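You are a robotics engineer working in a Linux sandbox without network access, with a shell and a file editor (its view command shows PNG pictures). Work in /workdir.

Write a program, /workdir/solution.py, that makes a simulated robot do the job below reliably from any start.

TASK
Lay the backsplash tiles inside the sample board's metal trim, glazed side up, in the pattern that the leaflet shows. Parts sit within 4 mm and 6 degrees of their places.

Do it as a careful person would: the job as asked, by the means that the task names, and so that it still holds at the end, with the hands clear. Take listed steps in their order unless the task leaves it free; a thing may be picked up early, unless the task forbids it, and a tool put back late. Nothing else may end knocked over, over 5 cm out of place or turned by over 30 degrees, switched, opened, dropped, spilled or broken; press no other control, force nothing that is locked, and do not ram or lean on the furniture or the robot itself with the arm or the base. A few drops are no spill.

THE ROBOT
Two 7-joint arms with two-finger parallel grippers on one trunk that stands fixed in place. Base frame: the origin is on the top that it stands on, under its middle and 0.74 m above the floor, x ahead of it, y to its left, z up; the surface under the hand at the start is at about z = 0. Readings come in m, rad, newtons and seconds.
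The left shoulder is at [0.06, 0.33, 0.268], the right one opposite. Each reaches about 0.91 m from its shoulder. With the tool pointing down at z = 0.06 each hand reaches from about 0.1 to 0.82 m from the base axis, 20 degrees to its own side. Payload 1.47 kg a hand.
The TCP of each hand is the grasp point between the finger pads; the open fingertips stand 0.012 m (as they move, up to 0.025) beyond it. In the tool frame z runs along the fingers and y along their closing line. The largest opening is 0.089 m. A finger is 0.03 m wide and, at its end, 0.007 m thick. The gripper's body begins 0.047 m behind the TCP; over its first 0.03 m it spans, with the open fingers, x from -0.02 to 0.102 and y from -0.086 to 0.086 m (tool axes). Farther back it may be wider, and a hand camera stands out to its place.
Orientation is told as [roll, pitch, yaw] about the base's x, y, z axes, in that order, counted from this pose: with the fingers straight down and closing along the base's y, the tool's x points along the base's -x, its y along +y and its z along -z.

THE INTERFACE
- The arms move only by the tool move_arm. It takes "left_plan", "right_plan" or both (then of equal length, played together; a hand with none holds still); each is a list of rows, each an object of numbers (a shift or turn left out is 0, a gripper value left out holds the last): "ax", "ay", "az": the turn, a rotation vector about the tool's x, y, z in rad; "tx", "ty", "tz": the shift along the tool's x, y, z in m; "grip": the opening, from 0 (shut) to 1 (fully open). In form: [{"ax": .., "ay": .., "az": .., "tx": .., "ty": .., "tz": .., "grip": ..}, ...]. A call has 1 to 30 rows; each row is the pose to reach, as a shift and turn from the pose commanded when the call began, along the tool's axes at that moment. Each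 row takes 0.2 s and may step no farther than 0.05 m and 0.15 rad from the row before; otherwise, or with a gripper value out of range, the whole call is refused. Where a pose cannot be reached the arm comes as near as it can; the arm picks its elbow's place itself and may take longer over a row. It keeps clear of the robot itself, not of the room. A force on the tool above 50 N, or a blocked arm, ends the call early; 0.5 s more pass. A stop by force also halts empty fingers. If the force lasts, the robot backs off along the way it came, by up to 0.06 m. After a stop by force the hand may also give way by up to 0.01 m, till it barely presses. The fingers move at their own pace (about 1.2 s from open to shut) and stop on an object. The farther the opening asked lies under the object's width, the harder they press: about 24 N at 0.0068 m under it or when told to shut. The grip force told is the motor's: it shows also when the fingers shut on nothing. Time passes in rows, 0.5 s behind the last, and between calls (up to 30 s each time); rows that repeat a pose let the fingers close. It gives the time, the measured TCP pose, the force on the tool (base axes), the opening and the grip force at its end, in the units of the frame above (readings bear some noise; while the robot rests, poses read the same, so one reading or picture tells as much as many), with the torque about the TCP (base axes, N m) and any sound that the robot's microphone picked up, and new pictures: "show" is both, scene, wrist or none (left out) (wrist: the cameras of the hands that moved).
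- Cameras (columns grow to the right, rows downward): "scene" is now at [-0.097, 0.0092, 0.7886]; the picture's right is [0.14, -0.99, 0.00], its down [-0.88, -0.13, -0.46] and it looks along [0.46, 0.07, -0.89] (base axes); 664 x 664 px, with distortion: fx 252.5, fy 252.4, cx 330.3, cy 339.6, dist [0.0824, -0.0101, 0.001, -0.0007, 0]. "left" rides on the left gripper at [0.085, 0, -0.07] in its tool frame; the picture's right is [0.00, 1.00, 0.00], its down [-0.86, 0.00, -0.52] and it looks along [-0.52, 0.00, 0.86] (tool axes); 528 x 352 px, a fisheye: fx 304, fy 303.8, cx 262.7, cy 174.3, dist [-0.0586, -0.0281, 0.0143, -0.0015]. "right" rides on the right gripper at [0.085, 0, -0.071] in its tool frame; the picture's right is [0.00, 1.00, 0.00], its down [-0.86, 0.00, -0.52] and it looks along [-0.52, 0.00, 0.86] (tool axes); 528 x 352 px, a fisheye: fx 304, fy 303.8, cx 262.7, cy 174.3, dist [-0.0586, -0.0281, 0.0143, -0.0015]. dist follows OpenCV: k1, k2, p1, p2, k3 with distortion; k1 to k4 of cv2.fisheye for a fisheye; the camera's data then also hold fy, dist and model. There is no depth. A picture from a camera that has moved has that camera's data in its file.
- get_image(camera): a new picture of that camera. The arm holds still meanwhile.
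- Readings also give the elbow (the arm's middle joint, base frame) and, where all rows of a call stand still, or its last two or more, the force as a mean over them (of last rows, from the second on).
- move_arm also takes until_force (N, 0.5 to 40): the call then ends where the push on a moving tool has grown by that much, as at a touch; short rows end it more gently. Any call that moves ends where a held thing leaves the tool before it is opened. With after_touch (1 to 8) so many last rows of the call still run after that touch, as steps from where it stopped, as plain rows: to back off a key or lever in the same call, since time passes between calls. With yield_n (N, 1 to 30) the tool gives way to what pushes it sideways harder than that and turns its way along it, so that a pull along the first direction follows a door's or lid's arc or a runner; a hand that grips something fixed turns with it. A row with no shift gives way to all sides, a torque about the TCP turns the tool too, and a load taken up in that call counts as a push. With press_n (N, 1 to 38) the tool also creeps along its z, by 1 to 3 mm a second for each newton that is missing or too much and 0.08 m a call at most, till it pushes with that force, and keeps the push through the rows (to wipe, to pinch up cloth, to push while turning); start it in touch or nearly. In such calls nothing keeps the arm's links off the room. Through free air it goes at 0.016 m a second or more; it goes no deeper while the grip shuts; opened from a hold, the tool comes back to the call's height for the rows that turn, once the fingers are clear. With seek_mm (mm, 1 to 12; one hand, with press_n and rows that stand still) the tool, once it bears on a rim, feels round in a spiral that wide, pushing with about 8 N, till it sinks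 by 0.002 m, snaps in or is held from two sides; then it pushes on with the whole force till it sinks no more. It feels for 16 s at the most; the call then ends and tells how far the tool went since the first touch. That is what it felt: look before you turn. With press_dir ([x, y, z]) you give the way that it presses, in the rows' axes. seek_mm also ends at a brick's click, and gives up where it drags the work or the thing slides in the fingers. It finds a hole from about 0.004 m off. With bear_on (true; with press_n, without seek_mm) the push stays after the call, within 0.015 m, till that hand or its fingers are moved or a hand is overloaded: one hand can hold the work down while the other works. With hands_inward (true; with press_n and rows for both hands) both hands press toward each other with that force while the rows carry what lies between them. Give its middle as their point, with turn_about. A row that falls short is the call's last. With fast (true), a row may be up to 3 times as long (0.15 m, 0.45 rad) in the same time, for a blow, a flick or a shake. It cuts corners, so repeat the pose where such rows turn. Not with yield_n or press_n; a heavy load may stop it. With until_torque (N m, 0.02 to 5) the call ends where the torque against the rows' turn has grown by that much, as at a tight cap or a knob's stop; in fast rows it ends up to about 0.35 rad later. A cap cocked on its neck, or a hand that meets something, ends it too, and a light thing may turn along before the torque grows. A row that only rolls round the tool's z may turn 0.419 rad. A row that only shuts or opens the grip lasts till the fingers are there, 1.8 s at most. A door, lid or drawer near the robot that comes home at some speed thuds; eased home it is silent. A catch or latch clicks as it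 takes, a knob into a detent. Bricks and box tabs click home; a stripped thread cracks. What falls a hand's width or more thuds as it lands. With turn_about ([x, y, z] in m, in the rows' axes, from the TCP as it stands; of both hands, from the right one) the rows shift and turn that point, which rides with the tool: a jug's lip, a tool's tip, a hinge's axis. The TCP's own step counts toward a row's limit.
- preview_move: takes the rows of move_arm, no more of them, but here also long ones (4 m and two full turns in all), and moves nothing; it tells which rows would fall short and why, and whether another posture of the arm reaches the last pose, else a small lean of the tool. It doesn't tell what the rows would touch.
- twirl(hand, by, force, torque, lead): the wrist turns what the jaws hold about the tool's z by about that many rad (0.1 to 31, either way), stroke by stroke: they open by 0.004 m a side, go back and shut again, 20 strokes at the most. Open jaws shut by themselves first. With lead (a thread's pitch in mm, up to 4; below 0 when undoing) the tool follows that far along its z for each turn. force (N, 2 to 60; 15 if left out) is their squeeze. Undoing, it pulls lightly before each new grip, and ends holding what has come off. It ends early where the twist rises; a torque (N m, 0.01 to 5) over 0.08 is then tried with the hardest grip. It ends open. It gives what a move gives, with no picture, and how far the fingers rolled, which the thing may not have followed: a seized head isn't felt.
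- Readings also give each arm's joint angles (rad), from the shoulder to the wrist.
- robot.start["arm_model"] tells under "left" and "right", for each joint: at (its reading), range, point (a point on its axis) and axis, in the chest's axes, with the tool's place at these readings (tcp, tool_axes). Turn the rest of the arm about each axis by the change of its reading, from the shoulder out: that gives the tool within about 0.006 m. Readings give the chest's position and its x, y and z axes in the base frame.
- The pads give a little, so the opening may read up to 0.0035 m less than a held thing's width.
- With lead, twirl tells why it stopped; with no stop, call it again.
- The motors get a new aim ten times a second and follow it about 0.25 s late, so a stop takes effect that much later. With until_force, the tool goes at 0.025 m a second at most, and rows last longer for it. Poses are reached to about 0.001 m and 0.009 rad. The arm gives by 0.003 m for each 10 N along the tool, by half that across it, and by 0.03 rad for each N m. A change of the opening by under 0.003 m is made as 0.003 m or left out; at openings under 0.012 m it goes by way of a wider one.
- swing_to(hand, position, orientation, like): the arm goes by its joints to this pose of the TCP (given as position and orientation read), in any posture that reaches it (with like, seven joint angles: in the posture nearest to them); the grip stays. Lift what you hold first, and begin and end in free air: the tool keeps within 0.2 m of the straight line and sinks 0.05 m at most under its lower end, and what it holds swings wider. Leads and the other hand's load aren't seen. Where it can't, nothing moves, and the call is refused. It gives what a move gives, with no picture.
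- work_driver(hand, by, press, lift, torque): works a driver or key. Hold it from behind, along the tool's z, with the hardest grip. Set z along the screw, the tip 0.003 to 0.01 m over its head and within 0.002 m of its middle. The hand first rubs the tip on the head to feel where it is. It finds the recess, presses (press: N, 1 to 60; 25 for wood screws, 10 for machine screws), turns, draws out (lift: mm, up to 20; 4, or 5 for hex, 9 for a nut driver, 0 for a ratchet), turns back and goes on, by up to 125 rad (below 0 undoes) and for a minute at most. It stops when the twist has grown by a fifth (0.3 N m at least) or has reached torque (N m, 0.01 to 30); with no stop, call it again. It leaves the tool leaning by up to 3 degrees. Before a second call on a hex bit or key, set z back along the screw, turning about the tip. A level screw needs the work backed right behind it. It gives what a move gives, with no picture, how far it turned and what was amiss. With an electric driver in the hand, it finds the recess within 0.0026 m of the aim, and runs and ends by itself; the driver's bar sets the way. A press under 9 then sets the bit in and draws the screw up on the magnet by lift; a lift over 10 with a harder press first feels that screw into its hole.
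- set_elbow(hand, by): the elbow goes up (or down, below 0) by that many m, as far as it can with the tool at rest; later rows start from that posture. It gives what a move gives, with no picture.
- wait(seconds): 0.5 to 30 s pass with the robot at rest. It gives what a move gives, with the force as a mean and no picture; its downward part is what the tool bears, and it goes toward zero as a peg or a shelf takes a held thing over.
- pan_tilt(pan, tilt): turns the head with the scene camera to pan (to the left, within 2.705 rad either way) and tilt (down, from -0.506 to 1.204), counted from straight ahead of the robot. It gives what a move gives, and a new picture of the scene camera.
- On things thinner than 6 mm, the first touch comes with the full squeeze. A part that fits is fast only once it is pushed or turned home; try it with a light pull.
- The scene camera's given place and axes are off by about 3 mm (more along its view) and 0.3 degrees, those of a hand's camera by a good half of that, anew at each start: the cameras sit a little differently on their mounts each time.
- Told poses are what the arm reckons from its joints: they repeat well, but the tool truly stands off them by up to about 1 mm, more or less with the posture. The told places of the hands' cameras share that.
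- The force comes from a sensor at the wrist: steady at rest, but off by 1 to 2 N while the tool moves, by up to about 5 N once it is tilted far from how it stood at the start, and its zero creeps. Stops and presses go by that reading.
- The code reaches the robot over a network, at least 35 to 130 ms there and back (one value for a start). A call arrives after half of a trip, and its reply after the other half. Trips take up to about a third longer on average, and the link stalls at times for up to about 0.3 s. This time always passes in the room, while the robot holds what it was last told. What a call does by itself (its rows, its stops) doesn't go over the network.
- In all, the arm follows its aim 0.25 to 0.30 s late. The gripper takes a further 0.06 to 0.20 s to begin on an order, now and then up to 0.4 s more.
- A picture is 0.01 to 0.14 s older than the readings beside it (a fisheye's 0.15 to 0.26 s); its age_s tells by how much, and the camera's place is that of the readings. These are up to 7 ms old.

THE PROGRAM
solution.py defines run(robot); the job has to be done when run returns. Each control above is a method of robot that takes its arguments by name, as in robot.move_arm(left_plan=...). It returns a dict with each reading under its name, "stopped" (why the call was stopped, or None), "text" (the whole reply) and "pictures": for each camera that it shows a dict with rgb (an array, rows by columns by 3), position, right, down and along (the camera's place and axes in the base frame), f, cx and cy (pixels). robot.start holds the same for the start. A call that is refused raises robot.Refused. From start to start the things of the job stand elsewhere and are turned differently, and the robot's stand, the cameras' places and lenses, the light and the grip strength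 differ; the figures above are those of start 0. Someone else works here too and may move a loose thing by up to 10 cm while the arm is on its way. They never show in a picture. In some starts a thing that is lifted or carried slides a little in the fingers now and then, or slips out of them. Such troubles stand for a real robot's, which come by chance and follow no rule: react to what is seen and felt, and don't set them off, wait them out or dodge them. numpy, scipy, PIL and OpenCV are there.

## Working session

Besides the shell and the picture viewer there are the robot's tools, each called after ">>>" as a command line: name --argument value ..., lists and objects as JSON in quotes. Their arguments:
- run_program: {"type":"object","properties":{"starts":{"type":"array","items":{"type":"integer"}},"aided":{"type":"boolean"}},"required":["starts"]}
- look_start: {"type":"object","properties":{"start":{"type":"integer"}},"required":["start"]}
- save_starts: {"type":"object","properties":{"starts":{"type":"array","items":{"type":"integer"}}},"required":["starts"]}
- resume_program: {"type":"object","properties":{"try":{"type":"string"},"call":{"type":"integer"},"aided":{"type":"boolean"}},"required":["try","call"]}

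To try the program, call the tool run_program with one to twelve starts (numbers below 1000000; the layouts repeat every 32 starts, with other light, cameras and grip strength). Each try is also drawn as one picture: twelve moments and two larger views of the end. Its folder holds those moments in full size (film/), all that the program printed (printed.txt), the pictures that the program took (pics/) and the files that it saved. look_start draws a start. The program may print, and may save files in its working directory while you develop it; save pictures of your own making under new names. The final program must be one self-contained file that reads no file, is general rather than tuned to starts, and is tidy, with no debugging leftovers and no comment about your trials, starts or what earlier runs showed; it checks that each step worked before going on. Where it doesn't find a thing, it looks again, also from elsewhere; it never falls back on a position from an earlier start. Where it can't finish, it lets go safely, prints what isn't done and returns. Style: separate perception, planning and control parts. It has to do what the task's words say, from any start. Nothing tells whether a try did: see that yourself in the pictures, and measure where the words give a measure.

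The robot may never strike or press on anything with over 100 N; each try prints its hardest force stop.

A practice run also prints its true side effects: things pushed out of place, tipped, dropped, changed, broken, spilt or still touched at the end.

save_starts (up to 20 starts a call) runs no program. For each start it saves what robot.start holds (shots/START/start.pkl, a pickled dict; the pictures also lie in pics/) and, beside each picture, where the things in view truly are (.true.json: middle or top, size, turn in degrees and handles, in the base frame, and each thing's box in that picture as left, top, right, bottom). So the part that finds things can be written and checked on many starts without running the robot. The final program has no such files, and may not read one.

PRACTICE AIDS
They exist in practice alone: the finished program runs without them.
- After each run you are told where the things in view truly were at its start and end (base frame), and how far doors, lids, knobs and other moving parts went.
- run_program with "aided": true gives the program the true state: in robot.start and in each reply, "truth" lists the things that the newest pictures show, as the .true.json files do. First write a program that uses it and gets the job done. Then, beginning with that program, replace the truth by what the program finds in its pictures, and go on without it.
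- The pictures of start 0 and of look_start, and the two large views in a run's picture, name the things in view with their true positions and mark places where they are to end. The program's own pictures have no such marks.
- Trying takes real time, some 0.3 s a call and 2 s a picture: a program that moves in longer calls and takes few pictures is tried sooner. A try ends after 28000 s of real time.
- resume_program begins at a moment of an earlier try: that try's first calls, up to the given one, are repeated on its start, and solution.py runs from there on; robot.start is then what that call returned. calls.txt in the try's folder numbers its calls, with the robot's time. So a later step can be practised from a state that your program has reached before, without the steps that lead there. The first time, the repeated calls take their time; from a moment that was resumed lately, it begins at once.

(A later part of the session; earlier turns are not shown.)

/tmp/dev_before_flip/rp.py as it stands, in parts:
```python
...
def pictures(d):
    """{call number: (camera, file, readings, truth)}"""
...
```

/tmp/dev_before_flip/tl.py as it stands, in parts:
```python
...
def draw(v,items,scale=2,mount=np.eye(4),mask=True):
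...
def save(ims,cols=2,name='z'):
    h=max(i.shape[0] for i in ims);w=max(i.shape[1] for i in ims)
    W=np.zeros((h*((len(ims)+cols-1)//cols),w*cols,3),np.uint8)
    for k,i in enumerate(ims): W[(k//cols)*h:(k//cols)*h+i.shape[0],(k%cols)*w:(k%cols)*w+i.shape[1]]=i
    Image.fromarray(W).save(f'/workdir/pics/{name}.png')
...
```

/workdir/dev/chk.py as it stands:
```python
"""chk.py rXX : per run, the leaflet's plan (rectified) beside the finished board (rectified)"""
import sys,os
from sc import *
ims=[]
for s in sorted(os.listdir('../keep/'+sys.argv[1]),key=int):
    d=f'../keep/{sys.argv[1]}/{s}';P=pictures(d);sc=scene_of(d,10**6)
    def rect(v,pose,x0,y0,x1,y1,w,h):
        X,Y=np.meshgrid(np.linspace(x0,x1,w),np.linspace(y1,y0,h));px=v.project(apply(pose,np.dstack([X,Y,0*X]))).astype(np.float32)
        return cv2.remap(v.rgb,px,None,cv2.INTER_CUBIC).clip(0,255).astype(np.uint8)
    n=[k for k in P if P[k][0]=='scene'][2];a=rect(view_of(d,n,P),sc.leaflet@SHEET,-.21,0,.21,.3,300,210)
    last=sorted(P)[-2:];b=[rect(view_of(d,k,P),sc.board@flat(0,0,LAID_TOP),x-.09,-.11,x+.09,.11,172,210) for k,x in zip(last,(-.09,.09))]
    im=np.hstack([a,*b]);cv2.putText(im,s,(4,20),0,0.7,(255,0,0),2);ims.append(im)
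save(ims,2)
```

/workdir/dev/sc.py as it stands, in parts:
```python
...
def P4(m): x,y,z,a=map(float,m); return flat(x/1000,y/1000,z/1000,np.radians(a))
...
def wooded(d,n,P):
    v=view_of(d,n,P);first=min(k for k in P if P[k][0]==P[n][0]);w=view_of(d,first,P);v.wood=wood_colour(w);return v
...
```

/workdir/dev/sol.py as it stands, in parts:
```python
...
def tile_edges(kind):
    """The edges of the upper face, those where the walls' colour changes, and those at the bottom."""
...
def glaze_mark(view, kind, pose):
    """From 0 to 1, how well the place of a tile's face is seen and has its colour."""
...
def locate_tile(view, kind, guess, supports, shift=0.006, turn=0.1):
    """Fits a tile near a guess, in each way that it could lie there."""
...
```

```bash
cd /workdir/keep/r15; sed -n 237,305p 5/trace.txt | sed 's/stopped in row.*got//' | cut -c1-170 | grep -v -E "settle|refit_board"; ls 5/pics | wc -l
```

```text
 carry left Carry left liner(411.1 503.9 12.0 | 78.67 t0.0)q0.87 hold(0.0 0.0 20.7 | -90.00 t0.0) o0.038 c0.00 to(374.7 90.8 32.0 | 27.12 t0.0) slot 8
  pick left liner(411.1 503.9 12.0 | 78.67 t0.0)q0.87 [(0.0 0.0 20.7 | -90.00 t0.0), 0.038, 0.0]
   #229 picture left t 318.2
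   update liner (411.1 503.9 12.0 | 78.67 t0.0) -> liner(412.4 501.0 12.0 | 78.23 t0.0)q0.90 on board 
  -> (-0.7 0.0 20.3 | -90.00 t0.0)
  insert left liner(412.4 501.0 12.0 | 78.23 t0.0)q0.87 (-0.7 0.0 20.3 | -90.00 t0.0) 8
   #234 picture left t 327.4
   refit_held . liner (375.1 90.3 57.0 | 27.28 t0.2) -> (374.5 92.2 56.8 | 26.98 t0.2)
   entry [1.5 0. ] after []
   #241 stop:  [0.3774, 0.0898, 0.0602] F [-0.8, 0.9, -0.4] T [0.01, 0.0, -0.04] w 0.024 []
   #243 picture left t 336.3
   refit_held . liner (376.6 92.1 52.4 | 27.33 t0.3) -> (376.9 90.7 52.3 | 27.37 t0.3)
   entry [ 1.8 -1.8] after [array([1.7, 0.3, 7.7])]
   #246 stop:  [0.3771, 0.0887, 0.0607] F [-1.0, 1.4, 0.9] T [-0.07, -0.04, -0.03] w 0.024 []
   #248 picture left t 341.9
   refit_held . liner (376.8 89.8 52.3 | 27.37 t0.4) -> (376.9 90.1 52.1 | 27.32 t0.4)
   entry [1.8 1.8] after [array([ 1.1, -1.8,  8.1])]
   #251 stop:  [0.3768, 0.0922, 0.0606] F [0.2, -0.7, 0.1] T [0.06, -0.01, -0.02] w 0.024 []
   #253 picture left t 347.4
   refit_held . liner (375.2 93.9 51.8 | 27.21 t0.2) -> (375.2 94.0 51.8 | 27.24 t0.2)
   entry [1.8 1.8] after [array([2.4, 1.4, 7.8])]
   #258 stop:  [0.3766, 0.0913, 0.0601] F [0.4, -0.4, 0.1] T [0.01, -0.02, -0.03] w 0.024 []
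   #260 picture left t 354.2
   refit_held . liner (375.0 93.5 51.2 | 27.25 t0.4) -> (375.1 93.3 51.3 | 27.22 t0.4)
   entry [1.8 2.7] after [array([1.8, 1. , 7.3])]
   #263 stop:  [0.3757, 0.0939, 0.0612] F [-0.2, 0.0, -1.1] T [0.01, -0.01, -0.01] w 0.024 []
   #265 picture left t 359.5
   refit_held . liner (375.3 94.6 52.1 | 27.22 t0.3) -> (375.0 94.3 52.3 | 27.32 t0.3)
   entry [ 2.1 -1.8] after [array([2. , 3.5, 8.5])]
   #267 stop:  [0.3783, 0.0895, 0.0607] F [-0.2, -0.2, -0.8] T [0.05, -0.03, -0.02] w 0.024 []
  -> [(-1.2 0.1 20.5 | -89.81 t0.0), False]
  set_aside left liner(412.4 501.0 12.0 | 78.23 t0.0)q0.87 (-1.2 0.1 20.5 | -89.81 t0.0) (412.4 501.0 12.0 | 78.23 t0.0)
   set_down left liner(412.4 501.0 12.0 | 78.23 t0.0)q0.87 (-1.2 0.1 20.5 | -89.81 t0.0) (412.4 501.0 12.0 | 78.23 t0.0)
    #273 picture left t 373.5
    update liner (412.6 500.4 12.0 | 78.31 t0.0) -> liner(413.1 499.2 12.0 | 78.20 t0.0)q0.92 on board 
  check_board 
   peek [0.2347 0.0193 0.    ] 0.17
    #276 picture left t 377.2
   -> .
   laid 0 -0.3,-1.0,-0.4 -> -1.0,-2.0,-0.2
   laid 1 0.0,-0.7,0.4 -> 0.1,-0.2,0.5
   laid 2 -0.5,-0.3,0.2 -> -0.5,-0.3,0.2
   laid 3 -0.8,1.8,0.2 -> -0.4,1.0,0.2
   laid 4 -0.9,-0.7,0.1 -> -0.5,-0.7,0.1
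   laid 5 0.1,-0.6,0.3 -> 0.3,-0.5,0.3
   peek [0.3597 0.0824 0.    ] 0.17
    #279 picture left t 379.1
   -> .
   laid 6 -1.4,0.9,-0.1 -> -1.3,1.0,-0.2
   laid 7 -1.2,-0.1,0.3 -> -1.0,-0.2,0.2
 carry left Carry left liner(413.1 499.2 12.0 | 78.20 t0.0)q0.87 hold(0.0 15.0 20.7 | -90.00 t0.0) o0.038 c0.22 to(374.8 90.9 32.0 | 27.02 t0.0) slot 8
  pick left liner(413.1 499.2 12.0 | 78.20 t0.0)q0.87 [(0.0 15.0 20.7 | -90.00 t0.0), 0.038, 0.22499999999999998]
   #282 picture left t 382.9
   update liner (413.1 499.2 12.0 | 78.20 t0.0) -> liner(413.7 499.4 12.0 | 78.45 t0.0)q0.72 on board 
150
```

>>> run_program --starts '[32,33,34,35,36,37,38,39,40,41,42,43]'

```text
start 32: the program ran to its end; ended at 448 s after 316 calls; force stops 0; side effects: none; picture: runs/019_start32/film.png
truly, at the start (base frame, m): tile sample board middle [0.276, 0.047, 0.015], turned 178.0 degrees; angled tile middle [0.375, -0.184, 0.006], turned -20.0 degrees; angled tile middle [0.535, 0.438, 0.006], turned -91.0 degrees; liner tile middle [0.264, -0.367, 0.006], turned -92.0 degrees; mini subway tile middle [0.232, 0.308, 0.006], turned -126.0 degrees; mini subway tile middle [0.243, -0.222, 0.006], turned -87.0 degrees; flower tile middle [0.516, 0.342, 0.006], turned -92.0 degrees; mini subway tile middle [0.408, 0.296, 0.006], turned 129.0 degrees; mini subway tile middle [0.481, -0.161, 0.006], turned 26.0 degrees; liner tile middle [0.439, 0.557, 0.006], turned -136.0 degrees; angled tile middle [0.444, -0.333, 0.006], turned -36.0 degrees; angled tile middle [0.17, 0.431, 0.006], turned -72.0 degrees; leaflet middle [0.667, 0.072, 0.133], turned -90.0 degrees
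truly, at the end (base frame, m): tile sample board middle [0.276, 0.047, 0.015], turned 178.0 degrees; angled tile middle [0.402, 0.064, 0.026], turned 179.0 degrees; angled tile middle [0.151, 0.071, 0.026], turned 178.0 degrees; liner tile middle [0.19, 0.044, 0.026], turned -2.0 degrees; mini subway tile middle [0.228, 0.068, 0.026], turned 178.0 degrees; mini subway tile middle [0.25, -0.009, 0.026], turned -92.0 degrees; flower tile middle [0.276, 0.043, 0.026], turned 178.0 degrees; mini subway tile middle [0.327, 0.014, 0.026], turned -1.0 degrees; mini subway tile middle [0.303, 0.092, 0.026], turned 88.0 degrees; liner tile middle [0.364, 0.039, 0.026], turned 179.0 degrees; angled tile middle [0.401, 0.012, 0.026], turned -2.0 degrees; angled tile middle [0.149, 0.019, 0.026], turned -2.0 degrees
All tiles are laid.
{'carry': 12, 'drag': 1, 'turn_over': 0, 'topple': 0, 'set_down': 0, 'lose': 1, 'review': 0, 'check_board': 1, 'feels_laid': 0} blocked 0 stops 18

start 33: the program ran to its end; ended at 438 s after 324 calls; force stops 0; side effects: none; picture: runs/019_start33/film.png
truly, at the start (base frame, m): tile sample board middle [0.311, -0.072, 0.015], turned -88.0 degrees; angled tile middle [0.304, -0.368, 0.006], turned 89.0 degrees; angled tile middle [0.448, 0.241, 0.006], turned 170.0 degrees; liner tile middle [0.416, -0.476, 0.006], turned 95.0 degrees; mini subway tile middle [0.262, 0.205, 0.006], turned -14.0 degrees; mini subway tile middle [0.168, -0.323, 0.006], turned 176.0 degrees; flower tile middle [0.609, 0.251, 0.006], turned 173.0 degrees; mini subway tile middle [0.585, 0.168, 0.006], turned 77.0 degrees; mini subway tile middle [0.435, -0.293, 0.006], turned -89.0 degrees; liner tile middle [0.424, 0.392,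 0.006], turned -109.0 degrees; angled tile middle [0.457, -0.404, 0.006], turned -81.0 degrees; angled tile middle [0.581, 0.388, 0.006], turned -3.0 degrees; leaflet middle [0.669, -0.146, 0.133], turned -89.0 degrees
truly, at the end (base frame, m): tile sample board middle [0.311, -0.072, 0.015], turned -88.0 degrees; angled tile middle [0.287, 0.053, 0.026], turned -88.0 degrees; angled tile middle [0.339, 0.054, 0.026], turned 92.0 degrees; liner tile middle [0.32, -0.157, 0.026], turned 92.0 degrees; mini subway tile middle [0.341, -0.018, 0.026], turned -88.0 degrees; mini subway tile middle [0.294, -0.121, 0.026], turned -88.0 degrees; flower tile middle [0.317, -0.07, 0.026], turned 92.0 degrees; mini subway tile middle [0.266, -0.048, 0.026], turned 2.0 degrees; mini subway tile middle [0.369, -0.094, 0.026], turned 2.0 degrees; liner tile middle [0.315, 0.017, 0.026], turned -88.0 degrees; angled tile middle [0.296, -0.198, 0.026], turned -88.0 degrees; angled tile middle [0.348, -0.196, 0.026], turned 92.0 degrees
All tiles are laid.
{'carry': 11, 'drag': 2, 'turn_over': 0, 'topple': 0, 'set_down': 0, 'lose': 1, 'review': 0, 'check_board': 1, 'feels_laid': 0} blocked 0 stops 22

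start 34: the program ran to its end; ended at 409 s after 293 calls; force stops 0; side effects: none; picture: runs/019_start34/film.png
truly, at the start (base frame, m): tile sample board middle [0.324, 0.109, 0.015], turned -94.0 degrees; angled tile middle [0.254, -0.185, 0.006], turned -61.0 degrees; angled tile middle [0.472, 0.446, 0.006], turned -103.0 degrees; liner tile middle [0.441, -0.348, 0.006], turned 33.0 degrees; mini subway tile middle [0.325, 0.378, 0.006], turned -110.0 degrees; mini subway tile middle [0.261, -0.347, 0.006], turned 23.0 degrees; flower tile middle [0.524, 0.054, 0.006], turned 126.0 degrees; mini subway tile middle [0.484, 0.355, 0.006], turned -97.0 degrees; mini subway tile middle [0.423, -0.122, 0.006], turned 87.0 degrees; liner tile middle [0.478, 0.572, 0.006], turned -60.0 degrees; angled tile middle [0.566, -0.225, 0.006], turned -64.0 degrees; angled tile middle [0.153, 0.494, 0.006], turned -26.0 degrees; leaflet middle [0.681, 0.07, 0.133], turned -89.0 degrees
truly, at the end (base frame, m): tile sample board middle [0.324, 0.109, 0.015], turned -94.0 degrees; angled tile middle [0.313, 0.236, 0.026], turned -94.0 degrees; angled tile middle [0.364, 0.233, 0.026], turned 87.0 degrees; liner tile middle [0.324, 0.023, 0.026], turned 86.0 degrees; mini subway tile middle [0.281, 0.138, 0.026], turned 176.0 degrees; mini subway tile middle [0.302, 0.062, 0.026], turned 87.0 degrees; flower tile middle [0.33, 0.11, 0.026], turned 86.0 degrees; mini subway tile middle [0.359, 0.158, 0.026], turned -94.0 degrees; mini subway tile middle [0.379, 0.082, 0.026], turned 176.0 degrees; liner tile middle [0.336, 0.198, 0.026], turned -94.0 degrees; angled tile middle [0.296, -0.014, 0.026], turned -94.0 degrees; angled tile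 middle [0.348, -0.018, 0.026], turned 87.0 degrees
All tiles are laid.
{'carry': 11, 'drag': 1, 'turn_over': 0, 'topple': 0, 'set_down': 0, 'lose': 0, 'review': 0, 'check_board': 1, 'feels_laid': 0} blocked 0 stops 15

start 35: the program ran to its end; ended at 432 s after 323 calls; force stops 0; side effects: none; picture: runs/019_start35/film.png
truly, at the start (base frame, m): tile sample board middle [0.349, 0.0, 0.015], turned -90.0 degrees; angled tile middle [0.112, -0.175, 0.006], turned -53.0 degrees; angled tile middle [0.407, 0.278, 0.006], turned 149.0 degrees; liner tile middle [0.359, -0.381, 0.006], turned 87.0 degrees; mini subway tile middle [0.491, 0.516, 0.006], turned 50.0 degrees; mini subway tile middle [0.356, -0.301, 0.006], turned -78.0 degrees; flower tile middle [0.518, 0.01, 0.006], turned 6.0 degrees; mini subway tile middle [0.516, 0.184, 0.006], turned -29.0 degrees; mini subway tile middle [0.357, -0.222, 0.006], turned 95.0 degrees; liner tile middle [0.368, 0.425, 0.006], turned 35.0 degrees; angled tile middle [0.489, -0.273, 0.006], turned 179.0 degrees; angled tile middle [0.215, 0.266, 0.006], turned -5.0 degrees; leaflet middle [0.679, -0.02, 0.133], turned -90.0 degrees
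truly, at the end (base frame, m): tile sample board middle [0.349, 0.0, 0.015], turned -90.0 degrees; angled tile middle [0.381, -0.125, 0.026], turned 90.0 degrees; angled tile middle [0.381, 0.126, 0.026], turned 90.0 degrees; liner tile middle [0.354, -0.085, 0.026], turned 90.0 degrees; mini subway tile middle [0.33, -0.048, 0.026], turned -90.0 degrees; mini subway tile middle [0.304, 0.027, 0.026], turned 0.0 degrees; flower tile middle [0.354, 0.002, 0.026], turned 0.0 degrees; mini subway tile middle [0.381, 0.052, 0.026], turned -91.0 degrees; mini subway tile middle [0.406, -0.023, 0.026], turned -180.0 degrees; liner tile middle [0.355, 0.089, 0.026], turned -90.0 degrees; angled tile middle [0.329, -0.125, 0.026], turned -90.0 degrees; angled tile middle [0.33, 0.126, 0.026], turned -90.0 degrees
All tiles are laid.
{'carry': 11, 'drag': 2, 'turn_over': 0, 'topple': 0, 'set_down': 0, 'lose': 0, 'review': 0, 'check_board': 1, 'feels_laid': 0} blocked 1 stops 21

start 36: the program ran to its end; ended at 445 s after 322 calls; force stops 0; side effects: none; picture: runs/019_start36/film.png
truly, at the start (base frame, m): tile sample board middle [0.352, -0.064, 0.015], turned 172.0 degrees; angled tile middle [0.313, -0.257, 0.006], turned -89.0 degrees; angled tile middle [0.502, 0.476, 0.006], turned -159.0 degrees; liner tile middle [0.407, -0.465, 0.006], turned 48.0 degrees; mini subway tile middle [0.363, 0.276, 0.006], turned -121.0 degrees; mini subway tile middle [0.227, -0.339, 0.006], turned 67.0 degrees; flower tile middle [0.501, 0.115, 0.006], turned 112.0 degrees; mini subway tile middle [0.594, 0.293, 0.006], turned 136.0 degrees; mini subway tile middle [0.473, -0.239, 0.006], turned -98.0 degrees; liner tile middle [0.185, 0.253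, 0.006], turned 57.0 degrees; angled tile middle [0.485, -0.326, 0.006], turned 94.0 degrees; angled tile middle [0.342, 0.135, 0.006], turned 143.0 degrees; leaflet middle [0.669, -0.043, 0.133], turned -93.0 degrees
truly, at the end (base frame, m): tile sample board middle [0.352, -0.064, 0.015], turned 172.0 degrees; angled tile middle [0.224, -0.077, 0.026], turned -8.0 degrees; angled tile middle [0.231, -0.027, 0.026], turned 172.0 degrees; liner tile middle [0.44, -0.082, 0.026], turned 172.0 degrees; mini subway tile middle [0.386, -0.024, 0.026], turned -98.0 degrees; mini subway tile middle [0.307, -0.04, 0.026], turned -8.0 degrees; flower tile middle [0.355, -0.07, 0.026], turned 81.0 degrees; mini subway tile middle [0.322, -0.117, 0.026], turned 82.0 degrees; mini subway tile middle [0.4, -0.103, 0.026], turned -8.0 degrees; liner tile middle [0.266, -0.059, 0.026], turned -8.0 degrees; angled tile middle [0.473, -0.112, 0.026], turned -8.0 degrees; angled tile middle [0.48, -0.062, 0.026], turned 172.0 degrees
All tiles are laid.
{'carry': 12, 'drag': 1, 'turn_over': 0, 'topple': 0, 'set_down': 0, 'lose': 1, 'review': 0, 'check_board': 1, 'feels_laid': 0} blocked 0 stops 15

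start 37: the program ran to its end; ended at 444 s after 327 calls; force stops 0; side effects: none; picture: runs/019_start37/film.png
truly, at the start (base frame, m): tile sample board middle [0.299, 0.046, 0.015], turned 27.0 degrees; angled tile middle [0.332, -0.238, 0.006], turned 178.0 degrees; angled tile middle [0.449, 0.4, 0.006], turned -87.0 degrees; liner tile middle [0.293, -0.368, 0.006], turned -50.0 degrees; mini subway tile middle [0.261, 0.291, 0.006], turned -66.0 degrees; mini subway tile middle [0.544, -0.417, 0.006], turned 52.0 degrees; flower tile middle [0.557, 0.318, 0.006], turned 132.0 degrees; mini subway tile middle [0.434, 0.293, 0.006], turned -85.0 degrees; mini subway tile middle [0.431, -0.2, 0.006], turned -90.0 degrees; liner tile middle [0.411, 0.502, 0.006], turned 78.0 degrees; angled tile middle [0.556, -0.235, 0.006], turned -125.0 degrees; angled tile middle [0.3, 0.416, 0.006], turned -91.0 degrees; leaflet middle [0.638, 0.049, 0.133], turned -88.0 degrees
truly, at the end (base frame, m): tile sample board middle [0.299, 0.046, 0.015], turned 27.0 degrees; angled tile middle [0.196, -0.029, 0.026], turned 27.0 degrees; angled tile middle [0.172, 0.017, 0.026], turned -153.0 degrees; liner tile middle [0.217, 0.011, 0.026], turned 27.0 degrees; mini subway tile middle [0.351, 0.052, 0.026], turned -153.0 degrees; mini subway tile middle [0.296, -0.005, 0.026], turned 117.0 degrees; flower tile middle [0.296, 0.05, 0.026], turned 27.0 degrees; mini subway tile middle [0.294, 0.107, 0.026], turned -63.0 degrees; mini subway tile middle [0.238, 0.051, 0.026], turned 27.0 degrees; liner tile middle [0.373, 0.091, 0.026], turned 27.0 degrees; angled tile middle [0.419, 0.086, 0.026], turned 27.0 degrees; angled tile middle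 [0.397, 0.131, 0.026], turned -153.0 degrees
All tiles are laid.
{'carry': 13, 'drag': 1, 'turn_over': 0, 'topple': 0, 'set_down': 0, 'lose': 2, 'review': 0, 'check_board': 1, 'feels_laid': 0} blocked 0 stops 15

start 38: the program ran to its end; ended at 547 s after 387 calls; force stops 0; side effects: none; picture: runs/019_start38/film.png
truly, at the start (base frame, m): tile sample board middle [0.279, 0.124, 0.015], turned 91.0 degrees; angled tile middle [0.275, -0.155, 0.006], turned 154.0 degrees; angled tile middle [0.601, 0.38, 0.006], turned -67.0 degrees; liner tile middle [0.419, -0.385, 0.006], turned 114.0 degrees; mini subway tile middle [0.22, 0.345, 0.006], turned -91.0 degrees; mini subway tile middle [0.326, -0.27, 0.006], turned 73.0 degrees; flower tile middle [0.494, 0.136, 0.006], turned -100.0 degrees; mini subway tile middle [0.477, 0.245, 0.006], turned -81.0 degrees; mini subway tile middle [0.492, -0.112, 0.006], turned -86.0 degrees; liner tile middle [0.408, 0.569, 0.006], turned 149.0 degrees; angled tile middle [0.627, -0.241, 0.006], turned -76.0 degrees; angled tile middle [0.146, 0.48, 0.006], turned -130.0 degrees; leaflet middle [0.675, 0.031, 0.133], turned -91.0 degrees
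truly, at the end (base frame, m): tile sample board middle [0.279, 0.124, 0.015], turned 91.0 degrees; angled tile middle [0.3, -0.002, 0.026], turned 91.0 degrees; angled tile middle [0.249, -0.003, 0.026], turned -89.0 degrees; liner tile middle [0.273, 0.21, 0.026], turned -89.0 degrees; mini subway tile middle [0.297, 0.172, 0.026], turned -89.0 degrees; mini subway tile middle [0.222, 0.147, 0.026], turned -179.0 degrees; flower tile middle [0.275, 0.122, 0.026], turned -89.0 degrees; mini subway tile middle [0.248, 0.072, 0.026], turned -90.0 degrees; mini subway tile middle [0.324, 0.097, 0.026], turned 1.0 degrees; liner tile middle [0.274, 0.035, 0.026], turned 91.0 degrees; angled tile middle [0.298, 0.25, 0.026], turned 91.0 degrees; angled tile middle [0.247, 0.248, 0.026], turned -90.0 degrees
All tiles are laid.
{'carry': 14, 'drag': 3, 'turn_over': 0, 'topple': 0, 'set_down': 2, 'lose': 1, 'review': 0, 'check_board': 2, 'feels_laid': 0} blocked 0 stops 23

start 39: the program ran to its end; ended at 461 s after 325 calls; force stops 0; side effects: none; picture: runs/019_start39/film.png
truly, at the start (base frame, m): tile sample board middle [0.324, 0.003, 0.015], turned -94.0 degrees; angled tile middle [0.257, -0.251, 0.006], turned 136.0 degrees; angled tile middle [0.532, 0.37, 0.006], turned -108.0 degrees; liner tile middle [0.455, -0.51, 0.006], turned -160.0 degrees; mini subway tile middle [0.373, 0.304, 0.006], turned 95.0 degrees; mini subway tile middle [0.371, -0.28, 0.006], turned -157.0 degrees; flower tile middle [0.507, 0.107, 0.006], turned 139.0 degrees; mini subway tile middle [0.51, 0.228, 0.006], turned -173.0 degrees; mini subway tile middle [0.514, -0.073, 0.006], turned 22.0 degrees; liner tile middle [0.389, 0.527, 0.006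], turned -114.0 degrees; angled tile middle [0.497, -0.332, 0.006], turned 150.0 degrees; angled tile middle [0.243, 0.262, 0.006], turned -83.0 degrees; leaflet middle [0.679, -0.055, 0.133], turned -89.0 degrees
truly, at the end (base frame, m): tile sample board middle [0.324, 0.003, 0.015], turned -94.0 degrees; angled tile middle [0.314, 0.129, 0.026], turned -94.0 degrees; angled tile middle [0.364, 0.125, 0.026], turned 86.0 degrees; liner tile middle [0.323, -0.085, 0.026], turned -94.0 degrees; mini subway tile middle [0.36, 0.052, 0.026], turned 86.0 degrees; mini subway tile middle [0.301, -0.045, 0.026], turned -95.0 degrees; flower tile middle [0.329, 0.003, 0.026], turned 86.0 degrees; mini subway tile middle [0.281, 0.032, 0.026], turned 176.0 degrees; mini subway tile middle [0.379, -0.025, 0.026], turned -5.0 degrees; liner tile middle [0.338, 0.091, 0.026], turned 86.0 degrees; angled tile middle [0.295, -0.121, 0.026], turned -94.0 degrees; angled tile middle [0.346, -0.124, 0.026], turned 86.0 degrees
All tiles are laid.
{'carry': 13, 'drag': 0, 'turn_over': 0, 'topple': 0, 'set_down': 0, 'lose': 2, 'review': 0, 'check_board': 1, 'feels_laid': 0} blocked 0 stops 13

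start 40: the program ran to its end; ended at 528 s after 379 calls; force stops 0; side effects: none; picture: runs/019_start40/film.png
truly, at the start (base frame, m): tile sample board middle [0.297, -0.046, 0.015], turned -179.0 degrees; angled tile middle [0.32, -0.328, 0.006], turned 127.0 degrees; angled tile middle [0.503, 0.414, 0.006], turned 36.0 degrees; liner tile middle [0.425, -0.551, 0.006], turned 82.0 degrees; mini subway tile middle [0.595, 0.163, 0.006], turned -82.0 degrees; mini subway tile middle [0.165, -0.45, 0.006], turned -143.0 degrees; flower tile middle [0.296, 0.135, 0.006], turned -37.0 degrees; mini subway tile middle [0.474, 0.162, 0.006], turned -4.0 degrees; mini subway tile middle [0.503, -0.321, 0.006], turned 80.0 degrees; liner tile middle [0.577, 0.284, 0.006], turned 105.0 degrees; angled tile middle [0.52, -0.431, 0.006], turned -77.0 degrees; angled tile middle [0.222, 0.28, 0.006], turned 124.0 degrees; leaflet middle [0.679, -0.12, 0.133], turned -90.0 degrees
truly, at the end (base frame, m): tile sample board middle [0.297, -0.046, 0.015], turned -179.0 degrees; angled tile middle [0.423, -0.023, 0.026], turned -179.0 degrees; angled tile middle [0.171, -0.028, 0.026], turned -179.0 degrees; liner tile middle [0.387, -0.05, 0.026], turned -179.0 degrees; mini subway tile middle [0.275, -0.103, 0.026], turned -89.0 degrees; mini subway tile middle [0.249, -0.029, 0.026], turned 0.0 degrees; flower tile middle [0.299, -0.053, 0.026], turned -90.0 degrees; mini subway tile middle [0.323, -0.001, 0.026], turned -89.0 degrees; mini subway tile middle [0.35, -0.077, 0.026], turned -179.0 degrees; liner tile middle [0.212, -0.054, 0.026], turned 1.0 degrees; angled tile middle [0.424, -0.074, 0.026], turned 1.0 degrees; angled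 tile middle [0.173, -0.08, 0.026], turned 1.0 degrees
All tiles are laid.
{'carry': 16, 'drag': 1, 'turn_over': 0, 'topple': 0, 'set_down': 1, 'lose': 4, 'review': 0, 'check_board': 2, 'feels_laid': 0} blocked 0 stops 20

start 41: the program ran to its end; ended at 494 s after 326 calls; force stops 0; side effects: none; picture: runs/019_start41/film.png
truly, at the start (base frame, m): tile sample board middle [0.349, 0.0, 0.015], turned -90.0 degrees; angled tile middle [0.166, -0.185, 0.006], turned 126.0 degrees; angled tile middle [0.064, 0.121, 0.006], turned 156.0 degrees; liner tile middle [0.457, -0.347, 0.006], turned -2.0 degrees; mini subway tile middle [0.609, 0.287, 0.006], turned 100.0 degrees; mini subway tile middle [0.228, -0.348, 0.006], turned -84.0 degrees; flower tile middle [0.52, 0.038, 0.006], turned -115.0 degrees; mini subway tile middle [0.411, 0.242, 0.006], turned 80.0 degrees; mini subway tile middle [0.421, -0.22, 0.006], turned -85.0 degrees; liner tile middle [0.417, 0.457, 0.006], turned -111.0 degrees; angled tile middle [0.555, -0.354, 0.006], turned -132.0 degrees; angled tile middle [0.243, 0.334, 0.006], turned -53.0 degrees; leaflet middle [0.665, -0.046, 0.133], turned -90.0 degrees
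truly, at the end (base frame, m): tile sample board middle [0.349, 0.0, 0.015], turned -90.0 degrees; angled tile middle [0.33, 0.125, 0.026], turned -90.0 degrees; angled tile middle [0.329, -0.126, 0.026], turned -90.0 degrees; liner tile middle [0.356, 0.088, 0.026], turned 90.0 degrees; mini subway tile middle [0.304, 0.026, 0.026], turned 0.0 degrees; mini subway tile middle [0.331, -0.049, 0.026], turned -90.0 degrees; flower tile middle [0.354, 0.001, 0.026], turned -90.0 degrees; mini subway tile middle [0.381, 0.051, 0.026], turned 90.0 degrees; mini subway tile middle [0.406, -0.023, 0.026], turned 0.0 degrees; liner tile middle [0.356, -0.085, 0.026], turned 90.0 degrees; angled tile middle [0.381, 0.126, 0.026], turned 90.0 degrees; angled tile middle [0.381, -0.126, 0.026], turned 90.0 degrees
All tiles are laid.
{'carry': 12, 'drag': 1, 'turn_over': 0, 'topple': 0, 'set_down': 0, 'lose': 0, 'review': 1, 'check_board': 1, 'feels_laid': 0} blocked 2 stops 18

start 42: the program ran to its end; ended at 466 s after 327 calls; force stops 0; side effects: none; picture: runs/019_start42/film.png
truly, at the start (base frame, m): tile sample board middle [0.367, 0.114, 0.015], turned -94.0 degrees; angled tile middle [0.132, -0.041, 0.006], turned -96.0 degrees; angled tile middle [0.362, 0.629, 0.006], turned -94.0 degrees; liner tile middle [0.318, -0.342, 0.006], turned -56.0 degrees; mini subway tile middle [0.168, 0.412, 0.006], turned -4.0 degrees; mini subway tile middle [0.157, -0.225, 0.006], turned 22.0 degrees; flower tile middle [0.534, 0.079, 0.006], turned -68.0 degrees; mini subway tile middle [0.51, 0.361, 0.006], turned -94.0 degrees; mini subway tile middle [0.435, -0.166, 0.006], turned 68.0 degrees; liner tile middle [0.528, 0.464, 0.006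], turned 49.0 degrees; angled tile middle [0.621, -0.27, 0.006], turned 33.0 degrees; angled tile middle [0.334, 0.438, 0.006], turned -73.0 degrees; leaflet middle [0.679, 0.08, 0.133], turned -90.0 degrees
truly, at the end (base frame, m): tile sample board middle [0.367, 0.114, 0.015], turned -94.0 degrees; angled tile middle [0.391, -0.013, 0.026], turned 87.0 degrees; angled tile middle [0.406, 0.237, 0.026], turned 87.0 degrees; liner tile middle [0.367, 0.027, 0.026], turned -94.0 degrees; mini subway tile middle [0.345, 0.066, 0.026], turned -93.0 degrees; mini subway tile middle [0.422, 0.086, 0.026], turned -3.0 degrees; flower tile middle [0.373, 0.113, 0.026], turned -3.0 degrees; mini subway tile middle [0.402, 0.162, 0.026], turned -93.0 degrees; mini subway tile middle [0.324, 0.141, 0.026], turned 176.0 degrees; liner tile middle [0.378, 0.201, 0.026], turned 86.0 degrees; angled tile middle [0.339, -0.01, 0.026], turned -93.0 degrees; angled tile middle [0.355, 0.24, 0.026], turned -94.0 degrees
All tiles are laid.
{'carry': 12, 'drag': 2, 'turn_over': 0, 'topple': 0, 'set_down': 0, 'lose': 1, 'review': 0, 'check_board': 1, 'feels_laid': 0} blocked 0 stops 24

start 43: the program ran to its end; ended at 520 s after 366 calls; force stops 0; side effects: none; picture: runs/019_start43/film.png
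truly, at the start (base frame, m): tile sample board middle [0.249, -0.05, 0.015], turned -90.0 degrees; angled tile middle [0.245, -0.303, 0.006], turned -66.0 degrees; angled tile middle [0.411, 0.382, 0.006], turned 122.0 degrees; liner tile middle [0.205, -0.483, 0.006], turned -179.0 degrees; mini subway tile middle [0.07, 0.165, 0.006], turned -9.0 degrees; mini subway tile middle [0.045, -0.215, 0.006], turned -170.0 degrees; flower tile middle [0.424, -0.07, 0.006], turned 69.0 degrees; mini subway tile middle [0.49, 0.203, 0.006], turned 102.0 degrees; mini subway tile middle [0.404, -0.307, 0.006], turned 94.0 degrees; liner tile middle [0.178, 0.365, 0.006], turned -6.0 degrees; angled tile middle [0.336, -0.422, 0.006], turned 76.0 degrees; angled tile middle [0.252, 0.267, 0.006], turned 5.0 degrees; leaflet middle [0.579, -0.07, 0.133], turned -90.0 degrees
truly, at the end (base frame, m): tile sample board middle [0.249, -0.05, 0.015], turned -90.0 degrees; angled tile middle [0.28, -0.175, 0.026], turned 90.0 degrees; angled tile middle [0.281, 0.076, 0.026], turned 90.0 degrees; liner tile middle [0.255, 0.039, 0.026], turned -90.0 degrees; mini subway tile middle [0.306, -0.074, 0.026], turned 0.0 degrees; mini subway tile middle [0.23, -0.099, 0.026], turned -90.0 degrees; flower tile middle [0.255, -0.049, 0.026], turned 90.0 degrees; mini subway tile middle [0.204, -0.024, 0.026], turned 0.0 degrees; mini subway tile middle [0.281, 0.001, 0.026], turned 90.0 degrees; liner tile middle [0.256, -0.136, 0.026], turned -90.0 degrees; angled tile middle [0.229, -0.175, 0.026], turned -90.0 degrees; angled tile middle [0.229, 0.075, 0.026], turned -90.0 degrees
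All tiles are laid.
{'carry': 12, 'drag': 3, 'turn_over': 0, 'topple': 0, 'set_down': 0, 'lose': 3, 'review': 0, 'check_board': 1, 'feels_laid': 0} blocked 1 stops 34
```

```bash
cd /workdir; mkdir -p keep/r19; for s in $(seq 32 43); do cp -r runs/019_start$s keep/r19/$s; done; cd keep/r19; for s in 38 40 41 43; do echo "== $s"; grep -n -E "drag |lose|refute|choose_tiles|set_down|after \[a|preview|REFUSED|move_board|-> None|review|put_away|False" $s/trace.txt | tail -n +2 | cut -c1-200; done
```

```text
== 38
171:  -> [(3.4 0.7 13.9 | -90.16 t5.4), False]
172:  put_away left flower(493.2 135.5 12.0 | 79.62 t0.0)q0.90 (3.4 0.7 13.9 | -90.16 t5.4) [(493.2 135.5 12.0 | 79.62 t0.0)]
173:   set_down left flower(493.2 135.5 12.0 | 79.62 t0.0)q0.90 (3.4 0.7 13.9 | -90.16 t5.4) (493.2 135.5 12.0 | 79.62 t0.0)
239: drag left Drag left white(218.3 345.1 12.0 | 89.06 t0.0)q0.96 touch(221.4 345.2 37.3 | 95.33 t19.8) by [0.0601 0.0249]
276:   neighbour 6 -1.2,0.8,-0.1 -> None
283:   refute liner(419.3 -386.8 12.0 | 114.68 t0.0)q0.94
284:    lose liner(419.3 -386.8 12.0 | 114.68 t0.0)q0.94 [ 0.4193 -0.3868  0.012 ]
289:      choose_tiles  -> [liner(421.1 -385.5 12.0 | 114.52 t0.0)q0.62]
317: drag right Drag right yellow(628.0 -242.1 12.0 | -76.11 t0.0)q0.92 touch(617.3 -247.9 36.4 | -81.57 t0.0) by [-0.0278 -0.0416]
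355: drag left Drag left green(145.1 480.6 12.0 | -130.11 t0.0)q0.89 touch(136.1 488.1 37.4 | 154.24 t15.9) by [0.0191 0.0462]
376:  put_away left green(163.1 523.8 12.0 | -131.08 t0.0)q0.89 (16.2 -0.0 19.0 | 90.00 t0.0) [(120.0 92.5 12.0 | -175.44 t0.0)]
378:   set_down left green(163.1 523.8 12.0 | -131.08 t0.0)q0.89 (16.2 -0.0 19.0 | 90.00 t0.0) (120.0 92.5 12.0 | -175.44 t0.0)
== 40
91:   refute liner(425.3 -548.3 12.0 | 83.14 t0.0)q0.90
92:    lose liner(425.3 -548.3 12.0 | 83.14 t0.0)q0.90 [ 0.4253 -0.5483  0.012 ]
97:      choose_tiles  -> [liner(424.9 -550.2 12.0 | 82.43 t0.0)q0.49]
157:  put_away left white(474.9 160.1 12.0 | 175.26 t0.0)q0.93 (-0.1 0.0 18.9 | -90.00 t0.0) [(474.9 160.1 12.0 | 175.26 t0.0)]
158:   lose white(474.9 160.1 12.0 | 175.26 t0.0)q0.93 [0.4329 0.1158 0.0593]
163:     choose_tiles  -> [white(453.2 135.1 12.0 | 165.70 t0.0)q0.92]
199:  put_away left flower(296.7 134.9 12.0 | 52.95 t0.0)q0.94 (0.2 0.0 18.0 | 180.00 t0.0) [(296.7 134.9 12.0 | 52.95 t0.0)]
200:   lose flower(296.7 134.9 12.0 | 52.95 t0.0)q0.94 [ 0.2989 -0.0457  0.0593]
205:     choose_tiles  -> [flower(294.9 -0.5 44.0 | 5.92 t0.0)q0.88]
254:   neighbour 3 -1.9,0.9,0.0 -> None
259: drag right Drag right white(165.2 -449.1 12.0 | 37.39 t0.0)q0.92 touch(167.3 -451.5 37.3 | 41.39 t19.8) by [ 0.0361 -0.054 ]
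281:  put_away right white(200.1 -502.4 12.0 | 37.41 t0.0)q0.92 (0.6 0.0 18.6 | -90.00 t0.0) [(200.1 -502.4 12.0 | 37.41 t0.0)]
282:   lose white(200.1 -502.4 12.0 | 37.41 t0.0)q0.92 [ 0.2648 -0.2459  0.059 ]
288:     choose_tiles  -> [white(269.7 -271.2 12.0 | 129.82 t0.0)q0.94]
298:   refit_held . white (246.5 -27.6 59.3 | -178.81 t0.0) -> None
299:  -> [(-12.3 0.0 19.0 | -90.00 t0.0), False]
300:  put_away right white(269.8 -271.3 12.0 | 129.83 t0.0)q0.94 (-12.3 0.0 19.0 | -90.00 t0.0) [(269.8 -271.3 12.0 | 129.83 t0.0)]
301:   set_down right white(269.8 -271.3 12.0 | 129.83 t0.0)q0.94 (-12.3 0.0 19.0 | -90.00 t0.0) (269.8 -271.3 12.0 | 129.83 t0.0)
== 41
198:   review [ 0.4199 -0.2186  0.012 ]
203:    choose_tiles  -> []
272:   entry [ 1.2 -1.8] after [array([1. , 0.3, 7.5])]
278:   entry [1.5 2.1] after [array([ 0.8, -1.6,  8.2])]
320: drag left Drag left green(243.9 334.0 12.0 | -53.05 t0.0)q0.89 touch(239.9 324.0 37.4 | 88.06 t14.6) by [ 0.0343 -0.0068]
== 43
74:   entry [ 1.5 -1.2] after [array([-0.1, -0.2,  7.4])]
212:   neighbour 3 -1.2,0.8,0.2 -> None
216: drag right Drag right white(43.2 -213.2 12.0 | 9.18 t0.0)q0.96 touch(45.6 -207.8 40.6 | 68.17 t32.6) by [0.0364 0.0878]
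260:   neighbour 6 -1.4,0.7,0.1 -> None
263: drag left Drag left liner(178.4 365.8 12.0 | 174.85 t0.0)q0.73 touch(182.5 363.3 40.6 | 15.21 t28.0) by [ 0.1079 -0.0215]
279:  refute liner(285.4 344.4 12.0 | 174.64 t0.0)q0.73
280:   lose liner(285.4 344.4 12.0 | 174.64 t0.0)q0.73 [0.2854 0.3444 0.012 ]
285:     choose_tiles  -> [liner(193.4 360.8 12.0 | 4.26 t0.0)q0.75]
287: drag left Drag left liner(193.4 360.8 12.0 | 4.26 t0.0)q0.75 touch(193.1 361.7 40.5 | 13.40 t25.0) by [0.0739 0.0306]
302:  refute liner(267.2 391.1 12.0 | 4.41 t0.0)q0.75
303:   lose liner(267.2 391.1 12.0 | 4.41 t0.0)q0.75 [0.2672 0.3911 0.012 ]
308:     choose_tiles  -> [liner(242.9 381.4 12.0 | 178.30 t0.0)q0.84]
371:  put_away left green(241.9 -302.3 12.0 | -65.92 t0.0)q0.86 (-0.4 0.0 19.1 | -90.00 t0.0) [(241.9 -302.3 12.0 | -65.92 t0.0)]
372:   lose green(241.9 -302.3 12.0 | -65.92 t0.0)q0.86 [ 0.2588 -0.2483  0.0592]
378:     choose_tiles  -> [green(256.9 -257.2 22.8 | -17.89 t12.4)q0.71]
```

```bash
cd /workdir/keep/r19; sed -n 279,294p 38/trace.txt | cut -c1-170; sed -n 87,103p 40/trace.txt | cut -c1-170; sed -n 296,299p 40/trace.txt | cut -c1-170; sed -n 192,200p 41/trace.txt | sed 's/stopped in row.*got//' | cut -c1-200
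```

```text
 carry right Carry right liner(419.3 -386.8 12.0 | 114.68 t0.0)q0.94 hold(0.0 0.0 20.7 | -90.00 t0.0) o0.038 c0.00 to(271.9 210.7 32.0 | -89.70 t0.0) slot 8
  pick right liner(419.3 -386.8 12.0 | 114.68 t0.0)q0.94 [(0.0 0.0 20.7 | -90.00 t0.0), 0.038, 0.0]
   #251 picture right t 344.3
   update liner (419.3 -386.8 12.0 | 114.68 t0.0) -> liner(418.9 -386.4 12.0 | 113.90 t0.0)q0.42 on board 
   refute liner(419.3 -386.8 12.0 | 114.68 t0.0)q0.94
    lose liner(419.3 -386.8 12.0 | 114.68 t0.0)q0.94 [ 0.4193 -0.3868  0.012 ]
     search liner [ 0.4193 -0.3868  0.012 ]
      peek [ 0.4193 -0.3868  0.012 ] 0.2
       #254 picture right t 346.6
      -> .
      choose_tiles  -> [liner(421.1 -385.5 12.0 | 114.52 t0.0)q0.62]
     -> True
 carry right Carry right liner(421.1 -385.5 12.0 | 114.52 t0.0)q0.62 hold(0.0 0.0 20.7 | -90.00 t0.0) o0.038 c0.00 to(271.9 210.7 32.0 | -89.70 t0.0) slot 8
  pick right liner(421.1 -385.5 12.0 | 114.52 t0.0)q0.62 [(0.0 0.0 20.7 | -90.00 t0.0), 0.038, 0.0]
   #257 picture right t 349.9
   update liner (421.1 -385.5 12.0 | 114.52 t0.0) -> liner(419.5 -386.2 12.0 | 113.90 t0.0)q0.79 on board 
 carry right Carry right liner(425.3 -548.3 12.0 | 83.14 t0.0)q0.90 hold(0.0 0.0 20.7 | -90.00 t0.0) o0.038 c0.00 to(385.3 -49.9 32.0 | -178.84 t0.0) slot 2
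  pick right liner(425.3 -548.3 12.0 | 83.14 t0.0)q0.90 [(0.0 0.0 20.7 | -90.00 t0.0), 0.038, 0.0]
   #79 picture right t 116.9
   update liner (425.3 -548.3 12.0 | 83.14 t0.0) -> liner(424.6 -549.9 12.0 | 82.27 t0.0)q0.44 on board 
   refute liner(425.3 -548.3 12.0 | 83.14 t0.0)q0.90
    lose liner(425.3 -548.3 12.0 | 83.14 t0.0)q0.90 [ 0.4253 -0.5483  0.012 ]
     search liner [ 0.4253 -0.5483  0.012 ]
      peek [ 0.4253 -0.5483  0.012 ] 0.2
       #82 picture right t 119.2
      -> .
      choose_tiles  -> [liner(424.9 -550.2 12.0 | 82.43 t0.0)q0.49]
     -> True
 carry right Carry right liner(424.9 -550.2 12.0 | 82.43 t0.0)q0.49 hold(0.0 0.0 20.7 | -90.00 t0.0) o0.038 c0.00 to(385.3 -49.9 32.0 | -178.84 t0.0) slot 2
  pick right liner(424.9 -550.2 12.0 | 82.43 t0.0)q0.49 [(0.0 0.0 20.7 | -90.00 t0.0), 0.038, 0.0]
   #85 picture right t 122.3
   update liner (424.9 -550.2 12.0 | 82.43 t0.0) -> liner(425.0 -550.7 12.0 | 82.46 t0.0)q0.64 on board 
   settle 0 [ 0.1 -0.1  0.4][-0.1 -0.2 -0.1] -> [ 0.1 -0.1  0.4][-0.1 -0.2 -0.1]
  insert right white(269.8 -271.3 12.0 | 129.83 t0.0)q0.94 (-12.3 0.0 19.0 | -90.00 t0.0) 7
   #265 picture right t 371.5
   refit_held . white (246.5 -27.6 59.3 | -178.81 t0.0) -> None
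  -> [(-12.3 0.0 19.0 | -90.00 t0.0), False]
fill 6
 carry right Carry right white(419.8 -217.7 12.0 | 95.52 t0.0)q0.97 hold(0.0 0.0 18.6 | -90.00 t0.0) o0.063 c0.29 to(403.6 -23.5 32.0 | -179.58 t0.0) slot 6
  pick right white(419.8 -217.7 12.0 | 95.52 t0.0)q0.97 [(0.0 0.0 18.6 | -90.00 t0.0), 0.063, 0.2853295238271382]
   #174 picture right t 271.7
   update white (419.8 -217.7 12.0 | 95.52 t0.0) -> white(419.9 -218.6 12.0 | 95.72 t0.0)q0.95 on board 
   #175 stop:  [0.4197, -0.2185, 0.0325] F [-0.4, -0.4, 0.8] T [0.05, 0.0, 0.03] w 0.0624 []
   review [ 0.4199 -0.2186  0.012 ]
    peek [ 0.4199 -0.2186  0.012 ] 0.2
     #179 picture right t 277.6
```

```bash
cd /workdir/dev; cat > t22.py <<'E'
from sc import *
import sol
J=sol.judge_tile
def jt(v,k,fit):
    t=J(v,k,fit);t.info=(fit.support.reshape(-1,4).round(2).tolist(),round(glaze_mark(v,k,fit.pose),2));return t
sol.judge_tile=jt
ims=[]
for d,n,k,p in [('38',251,'liner',(419.3,-386.8,12,114.68)),('38',254,'liner',(419.3,-386.8,12,114.68)),('40',79,'liner',(425.3,-548.3,12,83.14)),('40',82,'liner',(425.3,-548.3,12,83.14)),('40',265,'white',(246.5,-27.6,59.3,-178.81)),('41',174,'white',(419.8,-217.7,12,95.5))]:
    d='../keep/r19/'+d;P=pictures(d);v=wooded(d,n,P);pose=P4(p)
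    if p[2]<20:
        t=locate_tile(v,k,pose,[],0.009,0.12);print(d,n,t.quality,t.info);pose=t.pose
    ims.append(draw(v,[(tile_edges(k)[:4],pose)],1,mask=False))
save(ims,2)
E
python3 t22.py
```

```text
../keep/r19/38 251 0.8796390985327802 ([[0.98, 0.83, 0.95, 0.94], [0.49, nan, nan, nan], [0.38, nan, nan, nan]], 1.0)
../keep/r19/38 254 0.8790010080852778 ([[0.93, 0.88, 0.98, 0.59], [nan, nan, nan, 0.85], [nan, nan, nan, 0.79]], 1.0)
../keep/r19/40 79 0.4553083624782021 ([[0.91, 0.78, 0.22, 0.86], [0.54, nan, nan, nan], [0.52, nan, nan, nan]], 1.0)
../keep/r19/40 82 0.7059998976183852 ([[0.79, 0.64, 0.85, 0.68], [0.76, nan, nan, 0.81], [0.75, nan, nan, 0.76]], 1.0)
../keep/r19/41 174 0.9454225771479221 ([[0.95, 0.95, 0.94, 0.95], [0.81, nan, nan, nan], [0.33, nan, nan, nan]], 1.0)
```

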